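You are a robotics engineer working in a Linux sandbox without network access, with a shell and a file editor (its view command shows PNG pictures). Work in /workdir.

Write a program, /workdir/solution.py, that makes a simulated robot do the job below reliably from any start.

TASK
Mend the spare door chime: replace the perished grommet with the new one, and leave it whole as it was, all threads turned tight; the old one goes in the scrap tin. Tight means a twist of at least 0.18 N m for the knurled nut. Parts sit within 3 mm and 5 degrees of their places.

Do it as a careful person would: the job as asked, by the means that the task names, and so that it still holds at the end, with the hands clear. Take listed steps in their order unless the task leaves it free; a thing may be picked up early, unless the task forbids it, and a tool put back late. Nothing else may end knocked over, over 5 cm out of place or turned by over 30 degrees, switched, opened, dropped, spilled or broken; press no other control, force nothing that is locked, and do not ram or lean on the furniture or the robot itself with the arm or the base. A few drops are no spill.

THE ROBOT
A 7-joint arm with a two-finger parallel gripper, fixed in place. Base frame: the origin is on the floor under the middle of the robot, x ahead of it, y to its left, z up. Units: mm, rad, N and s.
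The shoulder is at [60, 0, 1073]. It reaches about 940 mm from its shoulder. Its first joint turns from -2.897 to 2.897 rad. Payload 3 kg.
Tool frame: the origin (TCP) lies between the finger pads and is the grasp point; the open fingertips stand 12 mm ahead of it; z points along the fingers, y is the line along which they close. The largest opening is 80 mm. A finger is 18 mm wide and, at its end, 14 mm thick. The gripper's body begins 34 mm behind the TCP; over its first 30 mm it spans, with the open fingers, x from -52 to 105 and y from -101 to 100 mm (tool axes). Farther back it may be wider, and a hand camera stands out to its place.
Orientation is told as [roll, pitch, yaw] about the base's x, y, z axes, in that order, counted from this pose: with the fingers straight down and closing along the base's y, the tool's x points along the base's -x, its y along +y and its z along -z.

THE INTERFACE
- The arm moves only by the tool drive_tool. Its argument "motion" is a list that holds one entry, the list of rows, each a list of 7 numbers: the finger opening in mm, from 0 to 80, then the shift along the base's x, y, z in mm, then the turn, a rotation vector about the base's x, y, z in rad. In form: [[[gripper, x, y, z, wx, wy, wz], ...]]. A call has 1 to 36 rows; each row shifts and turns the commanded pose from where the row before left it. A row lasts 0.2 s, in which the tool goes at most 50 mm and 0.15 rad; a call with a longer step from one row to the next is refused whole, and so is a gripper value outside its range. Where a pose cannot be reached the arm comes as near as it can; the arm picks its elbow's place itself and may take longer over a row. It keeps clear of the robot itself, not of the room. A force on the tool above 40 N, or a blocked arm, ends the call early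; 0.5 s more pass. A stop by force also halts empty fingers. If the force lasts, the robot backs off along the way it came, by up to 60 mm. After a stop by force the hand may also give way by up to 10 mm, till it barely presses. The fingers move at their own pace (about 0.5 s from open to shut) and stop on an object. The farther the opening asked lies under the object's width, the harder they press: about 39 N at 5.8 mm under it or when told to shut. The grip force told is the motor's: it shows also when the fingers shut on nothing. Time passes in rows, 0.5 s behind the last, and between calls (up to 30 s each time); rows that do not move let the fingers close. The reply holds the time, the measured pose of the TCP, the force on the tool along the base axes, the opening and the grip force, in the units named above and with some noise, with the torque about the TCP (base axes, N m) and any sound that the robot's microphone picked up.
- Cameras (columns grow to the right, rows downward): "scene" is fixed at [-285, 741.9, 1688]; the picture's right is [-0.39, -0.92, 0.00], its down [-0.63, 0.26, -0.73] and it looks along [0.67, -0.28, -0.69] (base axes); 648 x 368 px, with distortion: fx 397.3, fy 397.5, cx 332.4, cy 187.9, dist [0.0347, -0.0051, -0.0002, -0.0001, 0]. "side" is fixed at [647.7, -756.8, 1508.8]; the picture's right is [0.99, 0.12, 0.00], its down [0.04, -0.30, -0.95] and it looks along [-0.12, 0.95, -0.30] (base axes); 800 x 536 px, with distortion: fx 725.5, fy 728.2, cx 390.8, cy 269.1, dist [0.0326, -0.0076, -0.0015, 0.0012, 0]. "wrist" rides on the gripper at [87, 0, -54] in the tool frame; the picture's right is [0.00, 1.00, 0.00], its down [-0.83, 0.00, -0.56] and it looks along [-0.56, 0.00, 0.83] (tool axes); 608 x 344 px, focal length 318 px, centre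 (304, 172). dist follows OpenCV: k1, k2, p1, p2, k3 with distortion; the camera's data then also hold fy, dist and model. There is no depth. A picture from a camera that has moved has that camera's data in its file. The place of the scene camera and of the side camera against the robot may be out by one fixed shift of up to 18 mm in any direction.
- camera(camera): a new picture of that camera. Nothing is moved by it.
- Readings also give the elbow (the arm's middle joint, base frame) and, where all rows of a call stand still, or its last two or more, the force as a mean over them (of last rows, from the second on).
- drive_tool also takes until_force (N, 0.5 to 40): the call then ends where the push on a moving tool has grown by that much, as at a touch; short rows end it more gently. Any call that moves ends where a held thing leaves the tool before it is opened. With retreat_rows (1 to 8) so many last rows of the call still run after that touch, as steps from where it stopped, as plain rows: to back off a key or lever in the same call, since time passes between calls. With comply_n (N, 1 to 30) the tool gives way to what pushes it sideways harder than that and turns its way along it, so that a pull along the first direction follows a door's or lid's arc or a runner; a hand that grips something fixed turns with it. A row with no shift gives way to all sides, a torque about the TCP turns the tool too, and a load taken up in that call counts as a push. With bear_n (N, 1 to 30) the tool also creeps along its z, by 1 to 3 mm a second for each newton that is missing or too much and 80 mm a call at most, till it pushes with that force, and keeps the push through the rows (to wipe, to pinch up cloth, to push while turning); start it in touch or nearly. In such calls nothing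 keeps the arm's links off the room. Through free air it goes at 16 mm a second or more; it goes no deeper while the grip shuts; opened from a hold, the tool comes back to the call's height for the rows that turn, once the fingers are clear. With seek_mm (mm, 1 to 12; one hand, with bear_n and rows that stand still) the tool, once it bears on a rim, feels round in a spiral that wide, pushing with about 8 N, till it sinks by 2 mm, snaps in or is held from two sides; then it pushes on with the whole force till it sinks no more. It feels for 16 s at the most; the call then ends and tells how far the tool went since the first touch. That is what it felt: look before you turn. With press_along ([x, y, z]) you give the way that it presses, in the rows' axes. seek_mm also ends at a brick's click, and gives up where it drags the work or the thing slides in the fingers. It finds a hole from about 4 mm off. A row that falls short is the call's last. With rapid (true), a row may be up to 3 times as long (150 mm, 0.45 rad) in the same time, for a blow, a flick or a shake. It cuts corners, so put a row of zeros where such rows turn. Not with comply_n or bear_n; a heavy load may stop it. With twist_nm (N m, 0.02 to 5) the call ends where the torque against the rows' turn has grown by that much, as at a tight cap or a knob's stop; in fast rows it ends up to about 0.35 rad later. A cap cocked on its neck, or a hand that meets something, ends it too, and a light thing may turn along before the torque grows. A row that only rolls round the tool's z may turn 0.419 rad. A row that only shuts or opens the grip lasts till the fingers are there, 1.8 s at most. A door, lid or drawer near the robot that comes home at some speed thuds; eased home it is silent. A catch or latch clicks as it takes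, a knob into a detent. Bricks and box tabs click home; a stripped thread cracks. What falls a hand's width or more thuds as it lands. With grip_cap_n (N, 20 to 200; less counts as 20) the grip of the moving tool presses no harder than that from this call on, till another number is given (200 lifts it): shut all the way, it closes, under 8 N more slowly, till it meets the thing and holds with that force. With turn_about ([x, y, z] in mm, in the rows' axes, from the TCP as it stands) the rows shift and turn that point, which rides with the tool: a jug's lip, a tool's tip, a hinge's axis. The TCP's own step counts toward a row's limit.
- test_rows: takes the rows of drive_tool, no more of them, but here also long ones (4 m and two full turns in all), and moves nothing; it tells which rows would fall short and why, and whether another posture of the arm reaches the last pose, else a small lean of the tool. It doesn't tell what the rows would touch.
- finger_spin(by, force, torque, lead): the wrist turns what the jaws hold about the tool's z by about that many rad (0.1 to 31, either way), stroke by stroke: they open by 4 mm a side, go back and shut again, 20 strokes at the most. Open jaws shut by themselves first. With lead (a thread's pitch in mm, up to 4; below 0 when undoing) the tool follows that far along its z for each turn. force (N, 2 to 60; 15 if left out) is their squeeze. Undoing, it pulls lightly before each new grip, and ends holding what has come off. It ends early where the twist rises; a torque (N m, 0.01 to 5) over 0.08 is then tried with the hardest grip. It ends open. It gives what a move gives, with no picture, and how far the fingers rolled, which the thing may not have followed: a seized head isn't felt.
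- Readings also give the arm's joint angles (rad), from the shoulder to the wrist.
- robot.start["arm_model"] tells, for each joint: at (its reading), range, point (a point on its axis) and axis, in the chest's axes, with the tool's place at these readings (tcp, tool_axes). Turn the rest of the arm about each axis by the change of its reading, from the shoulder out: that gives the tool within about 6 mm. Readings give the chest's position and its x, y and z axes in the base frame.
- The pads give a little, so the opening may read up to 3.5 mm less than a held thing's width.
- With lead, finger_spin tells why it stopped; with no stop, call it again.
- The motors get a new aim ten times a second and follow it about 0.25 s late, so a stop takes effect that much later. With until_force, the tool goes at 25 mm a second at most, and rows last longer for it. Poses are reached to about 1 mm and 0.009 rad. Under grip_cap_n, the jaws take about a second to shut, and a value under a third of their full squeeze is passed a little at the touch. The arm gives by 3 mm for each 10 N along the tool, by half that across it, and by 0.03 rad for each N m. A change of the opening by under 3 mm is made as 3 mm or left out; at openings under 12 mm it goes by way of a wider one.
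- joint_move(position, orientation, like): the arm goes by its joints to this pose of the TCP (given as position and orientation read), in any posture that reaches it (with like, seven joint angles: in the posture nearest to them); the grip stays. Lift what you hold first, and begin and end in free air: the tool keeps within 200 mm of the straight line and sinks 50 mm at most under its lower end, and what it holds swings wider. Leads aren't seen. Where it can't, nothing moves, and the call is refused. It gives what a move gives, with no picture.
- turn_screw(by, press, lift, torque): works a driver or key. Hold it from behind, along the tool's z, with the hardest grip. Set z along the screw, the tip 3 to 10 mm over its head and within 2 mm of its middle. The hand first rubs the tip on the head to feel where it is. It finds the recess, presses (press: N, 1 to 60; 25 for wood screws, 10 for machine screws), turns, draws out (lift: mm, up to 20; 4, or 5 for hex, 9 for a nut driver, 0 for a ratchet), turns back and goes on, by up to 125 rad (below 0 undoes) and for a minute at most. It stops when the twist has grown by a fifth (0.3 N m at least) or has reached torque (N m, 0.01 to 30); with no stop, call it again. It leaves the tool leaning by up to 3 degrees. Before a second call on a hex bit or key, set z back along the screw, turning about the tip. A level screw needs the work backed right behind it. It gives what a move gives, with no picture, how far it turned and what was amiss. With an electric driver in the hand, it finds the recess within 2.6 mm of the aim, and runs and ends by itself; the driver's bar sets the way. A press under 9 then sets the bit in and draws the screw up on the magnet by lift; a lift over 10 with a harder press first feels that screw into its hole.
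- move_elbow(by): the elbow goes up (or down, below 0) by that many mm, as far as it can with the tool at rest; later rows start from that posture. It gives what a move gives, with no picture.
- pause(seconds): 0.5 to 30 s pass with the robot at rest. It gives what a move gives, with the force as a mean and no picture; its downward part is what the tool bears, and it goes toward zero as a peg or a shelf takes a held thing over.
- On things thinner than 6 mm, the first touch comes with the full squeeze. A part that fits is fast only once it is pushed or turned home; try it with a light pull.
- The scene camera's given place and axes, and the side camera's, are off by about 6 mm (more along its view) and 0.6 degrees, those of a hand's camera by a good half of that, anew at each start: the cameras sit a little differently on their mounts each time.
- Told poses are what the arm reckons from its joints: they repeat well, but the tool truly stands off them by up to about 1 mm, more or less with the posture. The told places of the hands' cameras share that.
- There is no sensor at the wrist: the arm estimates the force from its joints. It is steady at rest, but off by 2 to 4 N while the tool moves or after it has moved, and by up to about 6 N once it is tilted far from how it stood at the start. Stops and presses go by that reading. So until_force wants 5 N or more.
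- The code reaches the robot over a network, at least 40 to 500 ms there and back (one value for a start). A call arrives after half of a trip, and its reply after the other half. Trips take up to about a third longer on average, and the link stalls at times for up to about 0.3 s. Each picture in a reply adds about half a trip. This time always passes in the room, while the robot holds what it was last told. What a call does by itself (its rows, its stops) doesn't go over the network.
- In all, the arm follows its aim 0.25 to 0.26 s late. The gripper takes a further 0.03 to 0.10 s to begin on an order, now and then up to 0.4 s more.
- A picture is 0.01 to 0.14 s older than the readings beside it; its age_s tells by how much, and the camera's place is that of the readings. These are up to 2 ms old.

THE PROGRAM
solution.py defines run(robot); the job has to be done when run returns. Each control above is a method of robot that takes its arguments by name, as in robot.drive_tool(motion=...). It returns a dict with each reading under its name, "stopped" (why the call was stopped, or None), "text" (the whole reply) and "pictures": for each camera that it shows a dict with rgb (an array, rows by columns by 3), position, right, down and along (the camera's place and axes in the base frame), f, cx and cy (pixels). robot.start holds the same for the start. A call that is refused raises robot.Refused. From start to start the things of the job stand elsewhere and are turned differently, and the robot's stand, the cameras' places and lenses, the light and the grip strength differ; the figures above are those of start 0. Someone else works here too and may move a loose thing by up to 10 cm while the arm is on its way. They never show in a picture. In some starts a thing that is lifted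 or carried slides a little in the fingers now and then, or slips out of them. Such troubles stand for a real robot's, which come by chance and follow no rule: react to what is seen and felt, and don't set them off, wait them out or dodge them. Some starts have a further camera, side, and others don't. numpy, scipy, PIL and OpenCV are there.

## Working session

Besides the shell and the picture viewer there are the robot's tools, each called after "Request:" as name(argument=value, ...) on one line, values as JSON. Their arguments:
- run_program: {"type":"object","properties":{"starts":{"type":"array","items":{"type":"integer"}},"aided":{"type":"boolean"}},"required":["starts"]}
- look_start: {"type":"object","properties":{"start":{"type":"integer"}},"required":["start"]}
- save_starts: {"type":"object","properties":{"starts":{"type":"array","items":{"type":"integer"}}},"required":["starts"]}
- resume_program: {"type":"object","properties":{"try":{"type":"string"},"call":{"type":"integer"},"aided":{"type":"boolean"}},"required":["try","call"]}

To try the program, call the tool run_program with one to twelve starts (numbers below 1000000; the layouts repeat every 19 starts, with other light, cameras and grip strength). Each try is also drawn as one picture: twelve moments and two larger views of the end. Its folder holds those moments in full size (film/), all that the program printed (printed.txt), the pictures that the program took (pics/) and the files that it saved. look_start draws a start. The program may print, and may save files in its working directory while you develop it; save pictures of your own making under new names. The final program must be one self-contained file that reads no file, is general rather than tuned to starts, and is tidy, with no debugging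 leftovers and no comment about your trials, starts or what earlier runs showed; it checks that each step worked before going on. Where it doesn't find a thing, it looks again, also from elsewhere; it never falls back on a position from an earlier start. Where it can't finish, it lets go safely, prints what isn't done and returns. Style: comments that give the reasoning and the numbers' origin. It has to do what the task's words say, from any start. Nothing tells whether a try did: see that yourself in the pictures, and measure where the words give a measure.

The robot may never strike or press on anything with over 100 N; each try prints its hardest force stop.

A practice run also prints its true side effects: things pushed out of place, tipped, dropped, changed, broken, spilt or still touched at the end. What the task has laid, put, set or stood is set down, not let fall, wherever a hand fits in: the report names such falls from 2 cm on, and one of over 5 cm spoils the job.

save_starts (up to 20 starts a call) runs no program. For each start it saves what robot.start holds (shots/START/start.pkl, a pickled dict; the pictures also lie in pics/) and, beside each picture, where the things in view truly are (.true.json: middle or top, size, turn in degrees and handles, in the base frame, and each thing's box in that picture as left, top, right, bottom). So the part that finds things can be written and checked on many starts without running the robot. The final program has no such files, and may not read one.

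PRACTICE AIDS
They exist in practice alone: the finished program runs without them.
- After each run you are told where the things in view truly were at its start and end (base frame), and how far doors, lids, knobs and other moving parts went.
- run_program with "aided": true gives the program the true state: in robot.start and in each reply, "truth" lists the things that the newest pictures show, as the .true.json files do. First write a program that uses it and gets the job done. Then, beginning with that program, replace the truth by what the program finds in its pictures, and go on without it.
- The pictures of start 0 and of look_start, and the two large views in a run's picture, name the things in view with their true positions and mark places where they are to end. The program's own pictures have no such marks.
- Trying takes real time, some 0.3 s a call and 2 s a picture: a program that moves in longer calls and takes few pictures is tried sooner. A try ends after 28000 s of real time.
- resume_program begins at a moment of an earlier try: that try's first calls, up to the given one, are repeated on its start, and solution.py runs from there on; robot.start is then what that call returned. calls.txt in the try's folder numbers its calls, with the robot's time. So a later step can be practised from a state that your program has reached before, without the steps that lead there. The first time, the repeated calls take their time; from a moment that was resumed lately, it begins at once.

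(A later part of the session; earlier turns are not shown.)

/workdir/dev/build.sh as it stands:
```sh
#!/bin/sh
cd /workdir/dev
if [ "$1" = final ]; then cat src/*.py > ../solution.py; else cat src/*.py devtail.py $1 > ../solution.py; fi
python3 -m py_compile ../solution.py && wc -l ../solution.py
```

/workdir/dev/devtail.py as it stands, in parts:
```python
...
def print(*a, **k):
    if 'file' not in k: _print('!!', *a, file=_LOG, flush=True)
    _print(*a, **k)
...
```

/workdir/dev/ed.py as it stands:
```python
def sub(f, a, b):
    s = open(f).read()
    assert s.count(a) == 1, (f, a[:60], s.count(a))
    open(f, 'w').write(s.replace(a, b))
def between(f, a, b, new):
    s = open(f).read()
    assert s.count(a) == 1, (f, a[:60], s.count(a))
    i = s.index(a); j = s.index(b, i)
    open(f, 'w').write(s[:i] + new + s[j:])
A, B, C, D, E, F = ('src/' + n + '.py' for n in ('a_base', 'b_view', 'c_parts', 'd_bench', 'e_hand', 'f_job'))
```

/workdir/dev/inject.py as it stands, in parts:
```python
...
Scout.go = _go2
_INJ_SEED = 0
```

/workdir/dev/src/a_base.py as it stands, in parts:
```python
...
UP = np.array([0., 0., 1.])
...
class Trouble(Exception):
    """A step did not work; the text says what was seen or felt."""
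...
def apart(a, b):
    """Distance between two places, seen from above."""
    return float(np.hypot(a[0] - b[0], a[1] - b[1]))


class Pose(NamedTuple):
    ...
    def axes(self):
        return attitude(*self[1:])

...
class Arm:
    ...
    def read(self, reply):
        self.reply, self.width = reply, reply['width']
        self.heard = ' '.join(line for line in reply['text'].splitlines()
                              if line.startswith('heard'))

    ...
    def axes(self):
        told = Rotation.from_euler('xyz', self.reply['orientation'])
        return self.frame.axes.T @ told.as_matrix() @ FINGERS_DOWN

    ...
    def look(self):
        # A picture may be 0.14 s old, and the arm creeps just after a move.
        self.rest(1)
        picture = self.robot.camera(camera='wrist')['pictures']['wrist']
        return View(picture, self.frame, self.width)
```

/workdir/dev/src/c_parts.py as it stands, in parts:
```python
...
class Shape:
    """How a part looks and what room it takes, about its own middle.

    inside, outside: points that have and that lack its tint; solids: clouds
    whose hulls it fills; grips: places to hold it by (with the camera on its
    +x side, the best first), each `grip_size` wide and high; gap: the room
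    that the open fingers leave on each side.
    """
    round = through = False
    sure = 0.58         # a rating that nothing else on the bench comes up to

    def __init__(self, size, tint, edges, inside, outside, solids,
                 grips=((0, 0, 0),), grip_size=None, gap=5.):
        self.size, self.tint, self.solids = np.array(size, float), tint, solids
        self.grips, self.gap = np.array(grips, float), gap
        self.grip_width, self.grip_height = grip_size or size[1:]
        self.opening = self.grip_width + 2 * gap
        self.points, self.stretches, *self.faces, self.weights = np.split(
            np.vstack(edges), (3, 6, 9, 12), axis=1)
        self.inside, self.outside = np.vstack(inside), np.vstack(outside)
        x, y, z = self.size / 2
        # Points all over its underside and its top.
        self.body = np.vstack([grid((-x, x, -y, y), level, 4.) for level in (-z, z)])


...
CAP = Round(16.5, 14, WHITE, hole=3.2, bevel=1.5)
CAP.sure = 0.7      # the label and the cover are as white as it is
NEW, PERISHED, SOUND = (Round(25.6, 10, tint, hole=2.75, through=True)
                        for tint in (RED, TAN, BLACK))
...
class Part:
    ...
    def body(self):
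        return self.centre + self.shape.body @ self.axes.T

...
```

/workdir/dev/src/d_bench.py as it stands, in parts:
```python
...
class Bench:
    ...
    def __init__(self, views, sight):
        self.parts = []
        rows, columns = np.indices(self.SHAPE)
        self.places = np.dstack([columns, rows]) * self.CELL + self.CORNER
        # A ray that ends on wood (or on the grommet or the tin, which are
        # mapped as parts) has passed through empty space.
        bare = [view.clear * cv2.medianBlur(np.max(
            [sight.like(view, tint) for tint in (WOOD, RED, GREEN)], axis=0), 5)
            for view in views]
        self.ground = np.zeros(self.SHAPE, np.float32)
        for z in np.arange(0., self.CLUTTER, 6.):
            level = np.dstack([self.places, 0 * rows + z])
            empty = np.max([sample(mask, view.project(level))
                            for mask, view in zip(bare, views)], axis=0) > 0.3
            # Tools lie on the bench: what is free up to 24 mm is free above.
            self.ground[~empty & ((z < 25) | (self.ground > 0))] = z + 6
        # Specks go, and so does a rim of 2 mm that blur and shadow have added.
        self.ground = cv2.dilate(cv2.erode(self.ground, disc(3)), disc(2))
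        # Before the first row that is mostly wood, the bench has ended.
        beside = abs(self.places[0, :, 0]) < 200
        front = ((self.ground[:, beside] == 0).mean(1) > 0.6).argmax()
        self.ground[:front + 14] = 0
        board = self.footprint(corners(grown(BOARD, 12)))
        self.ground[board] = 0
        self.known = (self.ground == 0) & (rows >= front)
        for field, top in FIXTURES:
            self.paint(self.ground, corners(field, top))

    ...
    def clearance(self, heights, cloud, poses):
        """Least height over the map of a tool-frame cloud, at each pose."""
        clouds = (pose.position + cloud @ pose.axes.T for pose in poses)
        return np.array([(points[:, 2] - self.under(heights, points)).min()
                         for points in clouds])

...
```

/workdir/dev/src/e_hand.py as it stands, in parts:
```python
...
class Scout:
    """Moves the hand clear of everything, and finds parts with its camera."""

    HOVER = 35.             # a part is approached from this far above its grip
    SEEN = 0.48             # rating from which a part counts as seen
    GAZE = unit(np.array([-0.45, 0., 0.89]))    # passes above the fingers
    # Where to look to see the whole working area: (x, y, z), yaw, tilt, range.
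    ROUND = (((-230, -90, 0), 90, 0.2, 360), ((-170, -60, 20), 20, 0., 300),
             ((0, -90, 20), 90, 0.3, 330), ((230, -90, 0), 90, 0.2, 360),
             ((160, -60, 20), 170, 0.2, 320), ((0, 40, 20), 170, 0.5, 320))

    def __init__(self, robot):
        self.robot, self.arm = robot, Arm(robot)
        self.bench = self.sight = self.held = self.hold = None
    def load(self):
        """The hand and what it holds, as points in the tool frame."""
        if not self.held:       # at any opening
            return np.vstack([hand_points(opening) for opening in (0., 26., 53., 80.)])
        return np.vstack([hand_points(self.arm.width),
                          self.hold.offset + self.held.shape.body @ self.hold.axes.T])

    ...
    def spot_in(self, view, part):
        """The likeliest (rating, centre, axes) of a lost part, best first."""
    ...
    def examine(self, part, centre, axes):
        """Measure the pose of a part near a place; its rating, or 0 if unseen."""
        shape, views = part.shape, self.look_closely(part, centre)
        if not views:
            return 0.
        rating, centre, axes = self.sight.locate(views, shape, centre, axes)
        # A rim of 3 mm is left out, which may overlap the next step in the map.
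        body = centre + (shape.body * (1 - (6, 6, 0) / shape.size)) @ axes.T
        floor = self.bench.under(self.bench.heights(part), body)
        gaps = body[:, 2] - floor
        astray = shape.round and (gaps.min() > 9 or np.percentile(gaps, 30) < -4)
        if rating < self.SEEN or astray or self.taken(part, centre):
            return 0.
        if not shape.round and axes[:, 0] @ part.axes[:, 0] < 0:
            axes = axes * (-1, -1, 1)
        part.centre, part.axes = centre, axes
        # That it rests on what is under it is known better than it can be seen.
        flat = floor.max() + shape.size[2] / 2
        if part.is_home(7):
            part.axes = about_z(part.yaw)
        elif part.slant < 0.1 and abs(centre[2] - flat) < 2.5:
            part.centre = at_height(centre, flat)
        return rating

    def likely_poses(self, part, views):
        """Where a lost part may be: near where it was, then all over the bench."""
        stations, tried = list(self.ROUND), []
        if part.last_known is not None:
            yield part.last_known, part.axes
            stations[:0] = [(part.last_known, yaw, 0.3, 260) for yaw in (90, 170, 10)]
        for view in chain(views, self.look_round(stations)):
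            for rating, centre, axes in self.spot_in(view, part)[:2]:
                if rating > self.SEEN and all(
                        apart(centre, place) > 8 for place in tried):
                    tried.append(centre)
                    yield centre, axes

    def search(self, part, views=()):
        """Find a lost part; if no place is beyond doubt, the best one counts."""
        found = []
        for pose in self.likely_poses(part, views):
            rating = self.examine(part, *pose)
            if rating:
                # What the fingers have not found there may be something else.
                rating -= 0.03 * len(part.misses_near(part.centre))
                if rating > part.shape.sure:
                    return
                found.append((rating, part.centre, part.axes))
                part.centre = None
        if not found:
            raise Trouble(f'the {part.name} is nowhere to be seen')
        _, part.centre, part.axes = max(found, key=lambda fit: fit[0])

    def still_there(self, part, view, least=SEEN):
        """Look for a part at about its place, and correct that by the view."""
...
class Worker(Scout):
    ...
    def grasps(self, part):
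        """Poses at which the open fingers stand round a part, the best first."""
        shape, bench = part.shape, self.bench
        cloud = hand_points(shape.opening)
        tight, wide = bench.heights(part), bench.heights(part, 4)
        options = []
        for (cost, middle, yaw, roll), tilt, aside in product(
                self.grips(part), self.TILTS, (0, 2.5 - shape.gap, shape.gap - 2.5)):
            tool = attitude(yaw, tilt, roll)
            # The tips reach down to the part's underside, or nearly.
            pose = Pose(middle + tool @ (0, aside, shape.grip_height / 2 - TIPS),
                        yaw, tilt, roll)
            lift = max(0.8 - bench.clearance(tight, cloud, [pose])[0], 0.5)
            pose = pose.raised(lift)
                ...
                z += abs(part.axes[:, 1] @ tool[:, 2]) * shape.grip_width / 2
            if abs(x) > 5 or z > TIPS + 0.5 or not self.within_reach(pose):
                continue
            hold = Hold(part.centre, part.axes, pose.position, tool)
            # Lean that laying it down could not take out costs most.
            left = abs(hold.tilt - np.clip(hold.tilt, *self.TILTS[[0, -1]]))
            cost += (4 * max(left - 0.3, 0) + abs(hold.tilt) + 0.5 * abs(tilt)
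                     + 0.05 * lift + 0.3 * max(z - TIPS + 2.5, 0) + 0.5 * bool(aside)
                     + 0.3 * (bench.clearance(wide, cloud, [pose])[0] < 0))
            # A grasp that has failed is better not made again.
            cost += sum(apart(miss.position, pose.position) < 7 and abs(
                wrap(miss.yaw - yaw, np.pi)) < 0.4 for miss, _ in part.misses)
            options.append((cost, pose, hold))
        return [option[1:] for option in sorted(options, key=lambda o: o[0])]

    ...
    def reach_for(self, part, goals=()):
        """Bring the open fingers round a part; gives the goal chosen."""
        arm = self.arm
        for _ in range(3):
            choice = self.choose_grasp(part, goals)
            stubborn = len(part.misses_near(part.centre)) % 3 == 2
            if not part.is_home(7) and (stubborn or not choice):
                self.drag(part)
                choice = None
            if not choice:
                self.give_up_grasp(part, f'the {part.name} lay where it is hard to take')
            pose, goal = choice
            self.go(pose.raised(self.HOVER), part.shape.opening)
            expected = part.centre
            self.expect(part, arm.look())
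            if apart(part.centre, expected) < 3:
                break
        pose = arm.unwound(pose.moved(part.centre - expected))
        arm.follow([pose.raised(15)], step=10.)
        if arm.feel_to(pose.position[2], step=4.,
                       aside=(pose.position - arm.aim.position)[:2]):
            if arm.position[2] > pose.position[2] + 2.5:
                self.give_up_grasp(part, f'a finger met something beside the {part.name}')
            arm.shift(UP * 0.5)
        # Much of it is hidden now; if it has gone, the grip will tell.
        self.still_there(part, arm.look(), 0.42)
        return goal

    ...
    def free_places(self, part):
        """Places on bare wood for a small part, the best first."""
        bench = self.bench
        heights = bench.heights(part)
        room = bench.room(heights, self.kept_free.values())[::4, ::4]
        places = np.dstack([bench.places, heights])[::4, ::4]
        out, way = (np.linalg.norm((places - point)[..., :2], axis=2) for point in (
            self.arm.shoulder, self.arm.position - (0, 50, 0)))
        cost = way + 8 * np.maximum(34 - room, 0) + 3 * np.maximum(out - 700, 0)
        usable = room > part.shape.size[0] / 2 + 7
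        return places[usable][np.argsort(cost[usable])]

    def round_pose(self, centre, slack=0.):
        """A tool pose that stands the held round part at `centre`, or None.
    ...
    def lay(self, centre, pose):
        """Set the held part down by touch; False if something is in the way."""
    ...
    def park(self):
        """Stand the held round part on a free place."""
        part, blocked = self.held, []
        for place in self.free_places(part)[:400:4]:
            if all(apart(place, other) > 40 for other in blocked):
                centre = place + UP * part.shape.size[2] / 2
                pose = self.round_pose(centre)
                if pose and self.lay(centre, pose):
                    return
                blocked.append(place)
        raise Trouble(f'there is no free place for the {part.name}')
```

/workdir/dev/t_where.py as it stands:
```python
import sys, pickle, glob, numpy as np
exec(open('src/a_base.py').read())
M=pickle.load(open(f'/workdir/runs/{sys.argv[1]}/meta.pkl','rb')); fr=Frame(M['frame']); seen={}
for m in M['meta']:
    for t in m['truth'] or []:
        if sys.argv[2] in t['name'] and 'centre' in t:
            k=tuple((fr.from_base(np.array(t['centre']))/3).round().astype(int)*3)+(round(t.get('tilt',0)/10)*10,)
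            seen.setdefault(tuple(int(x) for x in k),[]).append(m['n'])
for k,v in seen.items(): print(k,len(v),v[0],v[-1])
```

```bash
cd /workdir/dev; python3 - <<'EOF'
from ed import *
sub(C, '''    sure = 0.58         # a rating that nothing else on the bench comes up to
''', '')
sub(C, '''CAP.sure = 0.7      # the label and the cover are as white as it is
''', '')
sub(E, '''    SEEN = 0.48             # rating from which a part counts as seen
''', '''    SEEN, SURE = 0.48, 0.57     # ratings: a part may be there; it is there
''')
sub(E, 'rating > part.shape.sure:', 'rating > self.SURE:')
sub(E, 'self.spot_in(view, part)[:2]', 'self.spot_in(view, part)[:3]')
sub(E, '''        gaps = body[:, 2] - floor
        astray = shape.round and (gaps.min() > 9 or np.percentile(gaps, 30) < -4)
''', '''        # A patch of the white label can look like a cap that has sunk into it.
        lowest = (centre + shape.body @ axes.T)[:, 2].min()
        astray = shape.round and not floor.min() - 2.5 < lowest < floor.max() + 7
''')
sub(E, '''        tight, wide = bench.heights(part), bench.heights(part, 4)
''', '''        tight, *wide = (bench.heights(part, margin) for margin in (0, 2, 4))
''')
sub(E, '''                     + 0.3 * (bench.clearance(wide, cloud, [pose])[0] < 0))
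''', '''                     + sum(price * (bench.clearance(heights, cloud, [pose])[0] < 0)
                           for price, heights in zip((0.8, 0.3), wide)))
''')
sub(E, '''        self.still_there(part, arm.look(), 0.42)
''', '''        if part.lean < 0.3:
            self.still_there(part, arm.look(), 0.42)
''')
sub(E, '''        cost = way + 8 * np.maximum(34 - room, 0) + 3 * np.maximum(out - 700, 0)
''', '''        # Best are a short way, room for the fingers, an arm that is not at full
        # stretch, and some distance from the edge, over which things may roll.
        cost = (way + 8 * np.maximum(34 - room, 0) + 3 * np.maximum(out - 700, 0)
                + 1.5 * np.maximum(bench.edge + 100 - places[..., 1], 0))
''')
sub(D, '''        self.ground[:front + 14] = 0
''', '''        self.ground[:front + 14], self.edge = 0, self.places[front, 0, 1]
''')
between(E, '        part, blocked = self.held, []', "        raise Trouble(f'there is no free place", '''        part, blocked = self.held, []
        # If it cannot be stood upright anywhere, it is laid down as it comes.
        for slack, place in product((0., np.pi), self.free_places(part)[:400:4]):
            if all(apart(place, other) > 40 or slack > tried for other, tried in blocked):
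                centre = place + UP * part.shape.size[2] / 2
                pose = self.round_pose(centre, slack)
                if pose and self.lay(centre, pose):
                    return
                blocked.append((place, slack))
''')
EOF
sed -i 's/_INJ_SEED = 0/_INJ_SEED = 1/' inject.py; ./build.sh inject.py
```

```text
2024 ../solution.py
```

Request:
run_program(starts=[11,3,5,8], aided=true)

```text
start 11: the program ran to its end; ended at 1609 s after 1005 calls; force stops 0; side effects: none; picture: runs/027_start11/film.png
truly, at the start (base frame, mm): new grommet middle [390.0, 522.0, 912.0], turned 37.0 degrees; chime cover middle [476.0, 405.0, 945.0], turned -45.0 degrees; knurled nut middle [476.0, 405.0, 984.0], turned -45.0 degrees; chime scrap top [263.0, 507.0, 904.0], turned -60.0 degrees; scrap tin middle [263.0, 507.0, 914.0], turned -60.0 degrees
truly, at the end (base frame, mm): new grommet middle [413.0, 408.0, 928.0], turned -99.0 degrees; chime cover middle [476.0, 406.0, 945.0], turned -45.0 degrees; knurled nut middle [476.0, 405.0, 984.0], turned 40.0 degrees; perished grommet middle [262.0, 506.0, 909.0], turned -45.0 degrees; chime scrap top [261.0, 506.0, 904.0], turned -60.0 degrees; torch middle [550.0, 621.0, 922.0], turned -155.0 degrees; tape measure middle [699.0, 557.0, 933.0], turned 165.0 degrees; scrap tin middle [261.0, 506.0, 914.0], turned -60.0 degrees; battery tester spring contact middle [647.0, 154.0, 925.0], slid to -0.0 (shut 0.0, open 6.0); rubber mallet middle [868.0, 331.0, 929.0], turned 143.0 degrees; battery tester middle [685.0, 147.0, 915.0], turned -53.0 degrees; battery tester button middle [677.0, 116.0, 921.0], slid to -0.0 (shut 0.0, open 2.0); workbench right drawer middle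 [621.0, 278.0, 731.0], slid to 0.0 (shut 0.0, open 370.0); anchors drawer of the organizer middle [457.0, 824.0, 1099.0], slid to 0.0 (shut 0.0, open 110.0); spackle tub middle [709.0, 583.0, 1423.0], turned -23.0 degrees; door chime leaflet middle [925.0, 416.0, 1050.0], turned -45.0 degrees
truly, parts that move: battery tester spring contact slides from 0 (shut) to 6 (open) mm: -0 at the start, -0 to -0 on the way, -0 at the end; anchors drawer of the organizer slides from 0 (shut) to 110 (open) mm: 0 at the start, 0 to 0 on the way, 0 at the end; faucet drawer of the organizer slides from 0 (shut) to 110 (open) mm: 0 at the start, 0 to 0 on the way, 0 at the end; washers drawer of the organizer slides from 0 (shut) to 110 (open) mm: -0 at the start, -0 to -0 on the way, -0 at the end; spare drawer of the organizer slides from 0 (shut) to 110 (open) mm: 0 at the start, 0 to 0 on the way, 0 at the end; felt drawer of the organizer slides from 0 (shut) to 110 (open) mm: 0 at the start, 0 to 0 on the way, 0 at the end; battery tester button slides from 0 (shut) to 2 (open) mm: -0 at the start, -0 to -0 on the way, -0 at the end; workbench right drawer slides from 0 (shut) to 370 (open) mm: 0 at the start, 0 to 0 on the way, 0 at the end
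undo the nut: the knurled nut slipped out of the fingers
lift the cover off: the knurled nut is not where it should be
lift the cover off: the cover slipped out of the fingers
lift the tone bar off: the long bar slipped out of the fingers
fit the new grommet: the new grommet slipped out of the fingers
put the tone bar back: the long bar slipped out of the fingers
put the tone bar back: the long bar lay where it is hard to take
press the second keeper cap on: the keeper cap slipped out of the fingers
press the second keeper cap on: the arm fell short of a pose
put the cover back: the cover slipped out of the fingers
screw the nut on tight: the knurled nut slipped out of the fingers
The chime is mended.

start 3: the program ran to its end; ended at 1482 s after 852 calls; force stops 0; side effects: none; picture: runs/027_start3/film.png
truly, at the start (base frame, mm): new grommet middle [333.0, 306.0, 913.0], turned 153.0 degrees; chime cover middle [405.0, 476.0, 945.0], turned -45.0 degrees; knurled nut middle [405.0, 476.0, 984.0], turned -45.0 degrees; chime scrap top [132.0, 581.0, 904.0], turned -32.0 degrees; scrap tin middle [132.0, 581.0, 914.0], turned -32.0 degrees
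truly, at the end (base frame, mm): new grommet middle [343.0, 479.0, 928.0], turned -50.0 degrees; chime cover middle [405.0, 476.0, 945.0], turned -45.0 degrees; knurled nut middle [405.0, 476.0, 984.0], turned -52.0 degrees; perished grommet middle [131.0, 583.0, 909.0], turned -45.0 degrees; chime scrap top [132.0, 581.0, 904.0], turned -32.0 degrees; torch middle [479.0, 692.0, 922.0], turned -155.0 degrees; tape measure middle [628.0, 628.0, 933.0], turned 165.0 degrees; battery tester spring contact middle [576.0, 225.0, 925.0], slid to -0.0 (shut 0.0, open 6.0); rubber mallet middle [798.0, 402.0, 929.0], turned 143.0 degrees; scrap tin middle [132.0, 581.0, 914.0], turned -32.0 degrees; battery tester middle [614.0, 218.0, 915.0], turned -53.0 degrees; battery tester button middle [606.0, 187.0, 920.0], slid to -0.0 (shut 0.0, open 2.0); workbench right drawer middle [550.0, 348.0, 731.0], slid to 0.0 (shut 0.0, open 370.0); anchors drawer of the organizer middle [387.0, 894.0, 1099.0], slid to 0.0 (shut 0.0, open 110.0); spackle tub middle [638.0, 653.0, 1423.0], turned -23.0 degrees; faucet drawer of the organizer middle [387.0, 894.0, 1014.0], slid to 0.0 (shut 0.0, open 110.0)
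truly, parts that move: battery tester spring contact slides from 0 (shut) to 6 (open) mm: -0 at the start, -0 to -0 on the way, -0 at the end; battery tester button slides from 0 (shut) to 2 (open) mm: -0 at the start, -0 to -0 on the way, -0 at the end; anchors drawer of the organizer slides from 0 (shut) to 110 (open) mm: 0 at the start, 0 to 0 on the way, 0 at the end; faucet drawer of the organizer slides from 0 (shut) to 110 (open) mm: 0 at the start, 0 to 0 on the way, 0 at the end; washers drawer of the organizer slides from 0 (shut) to 110 (open) mm: -0 at the start, -0 to -0 on the way, -0 at the end; spare drawer of the organizer slides from 0 (shut) to 110 (open) mm: 0 at the start, 0 to 0 on the way, 0 at the end; felt drawer of the organizer slides from 0 (shut) to 110 (open) mm: 0 at the start, 0 to 0 on the way, 0 at the end; workbench right drawer slides from 0 (shut) to 370 (open) mm: 0 at the start, 0 to 0 on the way, 0 at the end
lift the cover off: the cover slipped out of the fingers
pull the first keeper cap off: the keeper cap slipped out of the fingers
lift the tone bar off: the new grommet slipped out of the fingers
lift the tone bar off: the long bar slipped out of the fingers
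put the tone bar back: the long bar slipped out of the fingers
put the tone bar back: the long bar lay where it is hard to take
put the tone bar back: the long bar slipped out of the fingers
put the tone bar back: the long bar lay where it is hard to take
press the first keeper cap on: the keeper cap lay where it is hard to take
press the first keeper cap on: the keeper cap slipped out of the fingers
press the second keeper cap on: the keeper cap slipped out of the fingers
screw the nut on tight: the knurled nut slipped out of the fingers
The chime is mended.

start 5: the program ran to its end; ended at 1473 s after 782 calls; force stops 0; side effects: none; picture: runs/027_start5/film.png
truly, at the start (base frame, mm): new grommet middle [456.0, 323.0, 917.0], turned -148.0 degrees; chime cover middle [511.0, 441.0, 945.0], turned -45.0 degrees; knurled nut middle [511.0, 441.0, 984.0], turned -45.0 degrees; chime scrap top [262.0, 593.0, 904.0], turned -57.0 degrees; scrap tin middle [262.0, 593.0, 914.0], turned -57.0 degrees
truly, at the end (base frame, mm): new grommet middle [449.0, 443.0, 928.0], turned -159.0 degrees; chime cover middle [511.0, 441.0, 945.0], turned -45.0 degrees; knurled nut middle [511.0, 441.0, 984.0], turned -166.0 degrees; torch middle [586.0, 656.0, 922.0], turned -155.0 degrees; tape measure middle [734.0, 593.0, 933.0], turned 165.0 degrees; battery tester spring contact middle [682.0, 189.0, 925.0], slid to -0.0 (shut 0.0, open 6.0); rubber mallet middle [904.0, 366.0, 929.0], turned 143.0 degrees; scrap tin middle [262.0, 593.0, 914.0], turned -57.0 degrees; battery tester middle [720.0, 182.0, 915.0], turned -53.0 degrees; battery tester button middle [712.0, 151.0, 920.0], slid to -0.0 (shut 0.0, open 2.0); workbench right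 drawer middle [656.0, 313.0, 731.0], slid to 0.0 (shut 0.0, open 370.0); anchors drawer of the organizer middle [493.0, 859.0, 1099.0], slid to 0.0 (shut 0.0, open 110.0); spackle tub middle [744.0, 618.0, 1423.0], turned -23.0 degrees; faucet drawer of the organizer middle [493.0, 859.0, 1014.0], slid to 0.0 (shut 0.0, open 110.0); door chime leaflet middle [961.0, 451.0, 1050.0], turned -45.0 degrees; wood glue tub middle [675.0, 687.0, 1432.0], turned -30.0 degrees
truly, parts that move: battery tester spring contact slides from 0 (shut) to 6 (open) mm: -0 at the start, -0 to -0 on the way, -0 at the end; battery tester button slides from 0 (shut) to 2 (open) mm: -0 at the start, -0 to -0 on the way, -0 at the end; anchors drawer of the organizer slides from 0 (shut) to 110 (open) mm: 0 at the start, 0 to 0 on the way, 0 at the end; faucet drawer of the organizer slides from 0 (shut) to 110 (open) mm: 0 at the start, 0 to 0 on the way, 0 at the end; washers drawer of the organizer slides from 0 (shut) to 110 (open) mm: -0 at the start, -0 to -0 on the way, -0 at the end; spare drawer of the organizer slides from 0 (shut) to 110 (open) mm: 0 at the start, 0 to 0 on the way, 0 at the end; felt drawer of the organizer slides from 0 (shut) to 110 (open) mm: 0 at the start, 0 to 0 on the way, 0 at the end; workbench right drawer slides from 0 (shut) to 370 (open) mm: 0 at the start, 0 to 0 on the way, 0 at the end
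lift the tone bar off: the knurled nut is not where it should be
lift the tone bar off: the new grommet slipped out of the fingers
lift the tone bar off: the long bar slipped out of the fingers
put the old grommet in the tin: the old grommet slipped out of the fingers
put the tone bar back: the long bar slipped out of the fingers
press the first keeper cap on: the keeper cap slipped out of the fingers
screw the nut on tight: the knurled nut slipped out of the fingers
The chime is mended.

start 8: the program ran to its end; ended at 1288 s after 758 calls; force stops 0; side effects: none; picture: runs/027_start8/film.png
truly, at the start (base frame, mm): new grommet middle [390.0, 403.0, 911.0], turned 24.0 degrees; chime cover middle [334.0, 547.0, 945.0], turned -45.0 degrees; knurled nut middle [334.0, 547.0, 984.0], turned -45.0 degrees; chime scrap top [89.0, 673.0, 904.0], turned -74.0 degrees; scrap tin middle [89.0, 673.0, 914.0], turned -74.0 degrees
truly, at the end (base frame, mm): new grommet middle [273.0, 549.0, 928.0], turned 114.0 degrees; chime cover middle [334.0, 548.0, 945.0], turned -45.0 degrees; knurled nut middle [334.0, 547.0, 983.0], turned -38.0 degrees; perished grommet middle [90.0, 677.0, 909.0], turned -44.0 degrees; chime scrap top [89.0, 673.0, 904.0], turned -74.0 degrees; torch middle [409.0, 762.0, 922.0], turned -155.0 degrees; tape measure middle [557.0, 699.0, 933.0], turned 165.0 degrees; battery tester spring contact middle [506.0, 295.0, 925.0], slid to -0.0 (shut 0.0, open 6.0); scrap tin middle [89.0, 673.0, 914.0], turned -74.0 degrees; rubber mallet middle [727.0, 472.0, 929.0], turned 143.0 degrees; battery tester middle [543.0, 288.0, 915.0], turned -53.0 degrees; battery tester button middle [535.0, 257.0, 920.0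], slid to -0.0 (shut 0.0, open 2.0); workbench right drawer middle [479.0, 419.0, 731.0], slid to 0.0 (shut 0.0, open 370.0); anchors drawer of the organizer middle [316.0, 965.0, 1099.0], slid to 0.0 (shut 0.0, open 110.0); spackle tub middle [567.0, 724.0, 1423.0], turned -23.0 degrees; faucet drawer of the organizer middle [316.0, 965.0, 1014.0], slid to 0.0 (shut 0.0, open 110.0)
truly, parts that move: battery tester spring contact slides from 0 (shut) to 6 (open) mm: -0 at the start, -0 to -0 on the way, -0 at the end; anchors drawer of the organizer slides from 0 (shut) to 110 (open) mm: 0 at the start, 0 to 0 on the way, 0 at the end; faucet drawer of the organizer slides from 0 (shut) to 110 (open) mm: 0 at the start, 0 to 0 on the way, 0 at the end; washers drawer of the organizer slides from 0 (shut) to 110 (open) mm: -0 at the start, -0 to -0 on the way, -0 at the end; spare drawer of the organizer slides from 0 (shut) to 110 (open) mm: 0 at the start, 0 to 0 on the way, 0 at the end; felt drawer of the organizer slides from 0 (shut) to 110 (open) mm: 0 at the start, 0 to 0 on the way, 0 at the end; battery tester button slides from 0 (shut) to 2 (open) mm: -0 at the start, -0 to -0 on the way, -0 at the end; workbench right drawer slides from 0 (shut) to 370 (open) mm: 0 at the start, 0 to 0 on the way, 0 at the end
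pull the first keeper cap off: the keeper cap slipped out of the fingers
lift the tone bar off: the long bar slipped out of the fingers
fit the new grommet: the new grommet slipped out of the fingers
put the tone bar back: the long bar slipped out of the fingers
put the tone bar back: the long bar lay where it is hard to take
put the cover back: the cover slipped out of the fingers
The chime is mended.
```

```bash
cd /workdir/dev; python3 t_where.py 027_start5 perished; python3 t_where.py 027_start5 "scrap tin"; for r in 027_start11 027_start5; do sed -n '/== screw the nut/,$p' ../runs/$r/log.txt | grep "finger\|twist" | sed -e 's/F \[[^]]*\]//; s/np.float64//; s/{.*}//' | cut -c1-170 | tail -14; done; grep -n "!!.*fell short" -B4 ../runs/027_start11/log.txt | cut -c1-200
```

```text
(-45, -42, 27, 0) 30 137 355
(-69, -42, 27, 0) 9 366 400
(-282, -54, 93, 0) 1 407 407
(-282, -69, 27, 0) 1 412 412
(-282, -66, 9, 0) 8 417 721
(-285, -69, 12, 0) 123 1 781
!! screw the nut on tight: the knurled nut slipped out of the fingers
# 972 finger  t 1466.8 [ 0.1 -0.1 92.4]  Tz -0.04 w 39.2  fingers rolled: 12.601 | strokes: 6
# 975 finger  t 1517.5 [ 0.5  0.6 90.5]  Tz -0.12 w 39.3  fingers rolled: 12.601 | strokes: 6
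# 978 finger  t 1573.4 [ 0.6 -0.1 88.1]  Tz -0.02 w 39.5  fingers rolled: 12.601 | strokes: 6
# 983 drive_ 12 t 1578.9 [ 0.1  0.1 89.4]  Tz -0.01 w 25.2  stopped in row 3: the torque grew by the amount asked; the commanded pose is now the measured one
  twist True 0.1
# 989 drive_ 12 t 1587.5 [-0.2  0.3 88.6]  Tz -0.15 w 25.1  stopped in row 3: the torque grew by the amount asked; the commanded pose is now the measured one
  twist True 0.0
!! screw the nut on tight: the knurled nut slipped out of the fingers
# 749 finger  t 1323.6 [ 0.1 -0.2 92. ]  Tz -0.03 w 39.4  fingers rolled: 12.601 | strokes: 6
# 752 finger  t 1376.9 [ 0.1 -0.2 90.6]  Tz -0.12 w 39.4  fingers rolled: 12.601 | strokes: 6
# 755 finger  t 1431.1 [ 0.3  0.1 87.8]  Tz -0.06 w 39.7  fingers rolled: 12.601 | strokes: 6
# 760 drive_ 12 t 1438.4 [-0.1  0.4 89. ]  Tz -0.22 w 24.6  stopped in row 3: the torque grew by the amount asked; the commanded pose is now the measured one
  twist True 0.2
# 766 drive_ 12 t 1447.6 [-0.3  0.5 89.4]  Tz -0.18 w 24.6  stopped in row 2: the torque grew by the amount asked; the commanded pose is now the measured one
  twist True 0.0
1013-# 696 test would fall short: row 1, 2 (row 1: joint 6 at its end (1 is at the shoulder); short by 64.0 mm and 0.262 rad; another posture of the arm reaches the l
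1014-# 697 test would fall short: row 1, 2, 3 (row 1: joint 6 at its end (1 is at the shoulder); short by 33.0 mm and 0.262 rad; another posture of the arm reaches th
1015-  go [ 198.46 -167.73   31.81] -30 52 0
1016-# 699 drive_ 3 t 1055.1 [ 202.  -122.9   70.4] F [-0.7, -1.8, 0.2] Tz -0.35 w 16.0  
1017:!! press the second keeper cap on: the arm fell short of a pose
```

```bash
cd /workdir/dev; sed -n '995,1030p' ../runs/027_start11/log.txt | grep -v "test would" | cut -c1-170; for r in 027_start11 027_start5 027_start3 027_start8; do sed -n '/== screw the nut/,$p' ../runs/$r/log.txt | grep -B2 -A3 "torque grew" | grep drive_ | awk '{for(i=1;i<=NF;i++) if($i=="Tz") printf "%s ", $(i+1)} END{print ""}'; done
```

```text
# 683 drive_ 4 t 1037.8 [129.4 -69.3  27.5] F [-0.4, -3.0, 1.5] Tz 0.08 w 26.0 {'until_force': 6.0} 
# 684 drive_ 2 t 1039.2 [129.4 -69.3  27.6] F [-0.2, -3.0, 1.3] Tz 0.07 w 16.0 {'grip_cap_n': 200} 
# 685 drive_ 7 t 1041.2 [129.4 -69.   47.8] F [-0.2, -1.3, -0.2] Tz -0.32 w 16.0  
#     miss [-0.45 -0.22  0.45] [ 0.06  0.27 -0.3 ]
  go [ 202.73 -121.27   31.81] 225 52 0
# 689 drive_ 2 t 1042.4 [129.8 -69.3  73.8] F [-1.5, -1.2, -0.1] Tz -0.31 w 16.0  
#     miss [-0.03 -0.5   0.08] [-0.1   0.17 -0.38]
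# 690 drive_ 36 t 1050.3 [ 202.4 -122.1   41.7] F [-0.6, -1.0, 1.1] Tz -0.47 w 16.0  
#     miss [-0.28 -0.78  0.02] [-0.03 -0.32 -0.53]
# 691 drive_ 1 t 1051.1 [ 202.4 -121.8   32.6] F [0.2, -2.7, 2.5] Tz -0.15 w 16.0  
#     miss [-0.35 -0.57  0.8 ] [ 0.05 -0.23 -0.57]
# 692 drive_ 1 t 1051.9 [ 202.4 -121.8   32.7] F [0.2, -2.8, 2.7] Tz -0.14 w 16.0  
# 693 camera wrist
  hold keeper cap  still 0.66 [ 0.9 -0.   8.6] 150.4 moved 0.66 [ 0.9 -0.   8.6] 150.4 TRUE [ 1.  -0.1  8.5] tilt 98 yaw -35 (hand yaw 225 tilt 52 w 16.0)
# 694 drive_ 14 t 1053.5 [ 202.9 -122.1   29.8] F [-0.7, -2.5, 2.8] Tz -0.18 w 16.0 {'until_force': 6.0} out of reach, approached as far as the arm can: row 3 (row 3: joi
  go [ 198.46 -167.73   31.81] -30 52 0
# 699 drive_ 3 t 1055.1 [ 202.  -122.9   70.4] F [-0.7, -1.8, 0.2] Tz -0.35 w 16.0  
!! press the second keeper cap on: the arm fell short of a pose
  go [ 201.54 -151.73   31.81] 210 52 0
# 706 drive_ 3 t 1056.8 [ 201.7 -151.6   32.9] F [0.0, 0.0, 1.4] Tz -0.36 w 16.0  
#     miss [0.18 0.12 0.77] [ 0.09 -0.64 -0.15]
# 707 drive_ 1 t 1057.6 [ 201.6 -151.3   32.4] F [0.6, -0.5, 1.3] Tz -0.27 w 16.0  
#     miss [0.04 0.4  0.6 ] [ 0.09 -0.41  0.11]
# 708 drive_ 1 t 1058.4 [ 201.6 -151.3   32.4] F [0.5, -0.5, 1.3] Tz -0.26 w 16.0  
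# 709 camera wrist
  hold keeper cap  still 0.63 [ 0.9 -0.   8.4] 149.2 moved 0.63 [ 0.9 -0.   8.4] 149.2 TRUE [ 0.2 -0.1  8.6] tilt 98 yaw -49 (hand yaw 210 tilt 52 w 16.0)
-0.11 -0.01 0.23 -0.11 -0.16 -0.15 0.25 0.0 
-0.19 -0.22 0.48 0.13 -0.05 -0.18 0.38 -0.09 
-0.13 -0.24 -0.06 -0.2 -0.33 -0.35 0.3 -0.02 
0.04 -0.15 0.36 0.02 -0.18 0.12 0.39 0.11 
```

```bash
cd /workdir/dev; sed -n '/== screw the nut/,$p' ../runs/027_start3/log.txt | grep -A40 "finger " | grep -v "miss\|camera\|test" | sed -e 's/F \[[^]]*\]//; s/np.float64//; s/{.*}//; s/; the comm.*//' | cut -c1-130 | tail -32; python3 - <<'EOF'
import pickle,numpy as np
M=pickle.load(open('/workdir/runs/027_start3/meta.pkl','rb'))
print([(m['n'],t['yaw'],round(t['centre'][2],1)) for m in M['meta'][-12:] for t in m['truth'] or [] if 'nut' in t['name']])
EOF
```

```text
# 821 drive_ 1 t 1340.7 [ 0.1  0.1 92.6]  Tz -0.17 w 35.5  
# 822 finger  t 1391.9 [ 0.1 -0.3 89.8]  Tz -0.1 w 39.4  fingers rolled: 12.601 | strokes: 6
# 823 drive_ 2 t 1393.0 [ 0.1 -0.3 89.8]  Tz -0.11 w 35.4  
# 824 drive_ 1 t 1393.8 [-0.  -0.2 91. ]  Tz -0.05 w 35.4  
# 825 finger  t 1445.0 [ 0.1 -0.3 88.5]  Tz -0.18 w 39.7  fingers rolled: 12.601 | strokes: 6
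# 826 drive_ 2 t 1446.0 [ 0.  -0.3 88.5]  Tz -0.14 w 35.8  
# 827 drive_ 8 t 1448.3 [-0.1 -0.3 88.8]  Tz 0.1 w 35.8  
# 828 drive_ 1 t 1449.2 [ 0.2 -0.3 88.9]  Tz -0.12 w 35.8  
# 829 drive_ 2 t 1450.4 [ 0.3 -0.1 88.9]  Tz -0.13 w 25.0  
# 830 drive_ 12 t 1451.5 [ 0.2 -0.1 88.9]  Tz -0.24 w 25.0  stopped in row 3: the torque grew by the amount asked
# 831 drive_ 7 t 1453.5 [ 0.1  0.2 88.8]  Tz -0.06 w 25.3  
# 832 drive_ 2 t 1454.8 [ 0.1  0.2 88.8]  Tz -0.2 w 35.2  
  twist True 0.1
# 833 drive_ 7 t 1456.8 [ 0.3  0.4 89.2]  Tz -0.14 w 35.2  
# 834 drive_ 1 t 1457.7 [-0.3 -0.5 88.9]  Tz -0.13 w 35.2  
# 835 drive_ 2 t 1458.9 [ 0.2  0.2 89. ]  Tz -0.33 w 25.0  
# 836 drive_ 12 t 1459.9 [ 0.1  0.2 89. ]  Tz -0.35 w 25.0  stopped in row 3: the torque grew by the amount asked
# 837 drive_ 7 t 1462.0 [ 0.2  0.4 88.9]  Tz 0.3 w 25.3  
# 838 drive_ 2 t 1463.0 [ 0.2  0.4 88.9]  Tz -0.02 w 35.2  
  twist True 0.1
  go [  0.   14.7 171.5] 90 0 0
# 840 drive_ 1 t 1464.0 [  0.2   0.1 111.9]  Tz -0.06 w 35.2  
# 841 drive_ 2 t 1465.0 [ -0.   14.2 172. ]  Tz -0.11 w 35.2  
# 842 drive_ 1 t 1465.9 [ -0.3  14.1 172.2]  Tz -0.1 w 35.2  
  go [-14.47   2.55 171.5 ] 170 0 0
# 845 drive_ 12 t 1469.2 [-14.4   2.4 171.3]  Tz -0.12 w 35.2  
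# 846 drive_ 1 t 1470.1 [-14.3   2.5 171.4]  Tz -0.11 w 35.2  
  go [ 14.47   2.55 171.5 ] 10 0 0
# 849 drive_ 28 t 1476.7 [ 14.4   2.8 171.4]  Tz -0.06 w 35.2  
# 850 drive_ 1 t 1477.5 [ 14.2   2.8 171.4]  Tz -0.04 w 35.2  
  examine knurled nut True rating 0.7 [-0.03 -0.12 82.66] lean 0 0 yaw -27 true-est [0.1 0.3 1.5] tilt 0 yaw -7
# 852 drive_ 6 t 1482.2 [ 14.5   2.6 199.8]  Tz -0.36 w 35.2  
[(768, -7.0, 909.0), (774, -7.0, 909.0), (778, -7.0, 909.0), (787, -8.0, 909.0), (791, -8.0, 909.0), (795, -8.0, 909.0), (800, -8.0, 909.0), (804, -8.0, 909.0), (810, -53.0, 1008.0), (843, -52.0, 984.0), (847, -52.0, 984.0), (851, -52.0, 984.0)]
```

```bash
cd /workdir/runs; for r in 02[1-7]*; do echo -n "$r:"; grep "^  twist" $r/log.txt | awk '{printf "%s", substr($2,1,1)}'; echo -n "  "; done; echo; python3 - <<'EOF'
import pickle,numpy as np,glob
for f in sorted(glob.glob('/workdir/runs/02[3-7]*/meta.pkl')):
    M=pickle.load(open(f,'rb'))
    L=[(t['yaw'],t['centre'][2]) for m in M['meta'] for t in m['truth'] or [] if 'nut' in t['name'] and 'yaw' in t]
    if L and L[-1][1]>980: print(f[14:25],L[0][0],L[-1],end='; ')
EOF
```

```text
021_start0:  021_start11:-0  021_start12:0000000000000000  021_start16:  021_start2:00-0-0  021_start7:00000000  022_start12:  023_start10:TT  023_start13:FFFFFFFTFT  023_start14:  023_start15:FTT  023_start16:TT  023_start17:FTFT  023_start3:TT  023_start4:TT  023_start5:TT  023_start6:TT  023_start8:FTT  023_start9:TFT  024_start14:FTT  025_start11:FFFTT  025_start12:  025_start2:  025_start7:  026_start11:  026_start12:TT  026_start2:  026_start7:TT  027_start11:TT  027_start3:TT  027_start5:TT  027_start8:FTT  
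023_start10 -45.0 (-48.0, 983.0); 023_start13 -45.0 (-41.0, 984.0); 023_start15 -45.0 (-37.0, 984.0); 023_start16 -45.0 (-39.0, 984.0); 023_start17 -45.0 (-49.0, 983.0); 023_start3/ -45.0 (-38.0, 984.0); 023_start4/ -45.0 (18.0, 984.0); 023_start5/ -45.0 (-37.0, 984.0); 023_start6/ -45.0 (-68.0, 984.0); 023_start8/ -45.0 (-37.0, 984.0); 023_start9/ -45.0 (-35.0, 984.0); 024_start14 -45.0 (-39.0, 984.0); 025_start11 -45.0 (-42.0, 984.0); 026_start12 -45.0 (8.0, 984.0); 026_start7/ -90.0 (106.0, 984.0); 027_start11 -45.0 (40.0, 984.0); 027_start3/ -45.0 (-52.0, 984.0); 027_start5/ -45.0 (-166.0, 984.0); 027_start8/ -45.0 (-38.0, 983.0); grep: 022_start12/log.txt: No such file or directory
```

```bash
cd /workdir/runs; python3 - <<'EOF'
import pickle,numpy as np,glob,re
for f in sorted(glob.glob('/workdir/runs/02[3-7]*/meta.pkl')):
    M=pickle.load(open(f,'rb'))
    L=[(m['n'],t['yaw'],t['centre'][2],'held' in m) for m in M['meta'] for t in m['truth'] or [] if 'nut' in t['name'] and 'yaw' in t]
    if not(L and L[-1][2]>980): continue
    held=[l for l in L if l[3]]
    log=open(f.replace('meta.pkl','log.txt')).read()
    tw=''.join(x[0] for x in re.findall(r'^  twist (\w)',log,re.M))
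    s=log[log.index('== screw the nut'):]
    rolled=re.findall(r'fingers rolled: ([\d.]+)',s)
    b=held[-1][1]
    print(f[14:25],'orig',L[0][1],'over stud',b,'final',L[-1][1:3],'final-over',(L[-1][1]-b+180)%360-180,tw,rolled, 'nut slips',log.count('nut slipped'))
EOF
```

```text
023_start10 orig -45.0 over stud -39.0 final (-48.0, 983.0) final-over -9.0 TT ['12.601', '12.601', '12.601'] nut slips 0
023_start13 orig -45.0 over stud -39.0 final (-41.0, 984.0) final-over -2.0 FFFFFFFTFT ['12.601', '12.601', '12.601'] nut slips 0
023_start15 orig -45.0 over stud -37.0 final (-37.0, 984.0) final-over 0.0 FTT ['12.601', '12.601', '12.601'] nut slips 0
023_start16 orig -45.0 over stud -43.0 final (-39.0, 984.0) final-over 4.0 TT ['12.601', '12.601', '12.601'] nut slips 0
023_start17 orig -45.0 over stud -38.0 final (-49.0, 983.0) final-over -11.0 FTFT ['12.601', '12.601', '12.601'] nut slips 0
023_start3/ orig -45.0 over stud -40.0 final (-38.0, 984.0) final-over 2.0 TT ['12.601', '12.601', '12.601'] nut slips 0
023_start4/ orig -45.0 over stud 18.0 final (18.0, 984.0) final-over 0.0 TT ['12.601', '12.601', '12.601'] nut slips 1
023_start5/ orig -45.0 over stud -38.0 final (-37.0, 984.0) final-over 1.0 TT ['12.601', '12.601', '12.601'] nut slips 0
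023_start6/ orig -45.0 over stud -70.0 final (-68.0, 984.0) final-over 2.0 TT ['12.601', '12.601', '12.601'] nut slips 0
023_start8/ orig -45.0 over stud -37.0 final (-37.0, 984.0) final-over 0.0 FTT ['12.601', '12.601', '12.584'] nut slips 0
023_start9/ orig -45.0 over stud -37.0 final (-35.0, 984.0) final-over 2.0 TFT ['12.601', '12.601', '12.601'] nut slips 0
024_start14 orig -45.0 over stud -39.0 final (-39.0, 984.0) final-over 0.0 FTT ['12.601', '12.601', '12.584'] nut slips 0
025_start11 orig -45.0 over stud -43.0 final (-42.0, 984.0) final-over 1.0 FFFTT ['12.601', '12.601', '12.601'] nut slips 1
026_start12 orig -45.0 over stud 6.0 final (8.0, 984.0) final-over 2.0 TT ['12.601', '12.601', '12.601'] nut slips 1
026_start7/ orig -90.0 over stud 106.0 final (106.0, 984.0) final-over 0.0 TT ['12.601', '12.601', '12.601'] nut slips 1
027_start11 orig -45.0 over stud 39.0 final (40.0, 984.0) final-over 1.0 TT ['12.601', '12.601', '12.601'] nut slips 2
027_start3/ orig -45.0 over stud -53.0 final (-52.0, 984.0) final-over 1.0 TT ['12.601', '12.601', '12.601'] nut slips 1
027_start5/ orig -45.0 over stud -166.0 final (-166.0, 984.0) final-over 0.0 TT ['12.601', '12.601', '12.601'] nut slips 1
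027_start8/ orig -45.0 over stud -38.0 final (-38.0, 983.0) final-over 0.0 FTT ['12.601', '12.601', '12.008'] nut slips 0
```

```bash
cd /workdir; grep -l crack runs/*/log.txt | head; cd dev; sed -i 's/_INJ_SEED = 1/_INJ_SEED = 2/' inject.py; ./build.sh inject.py
```

```text
2024 ../solution.py
```

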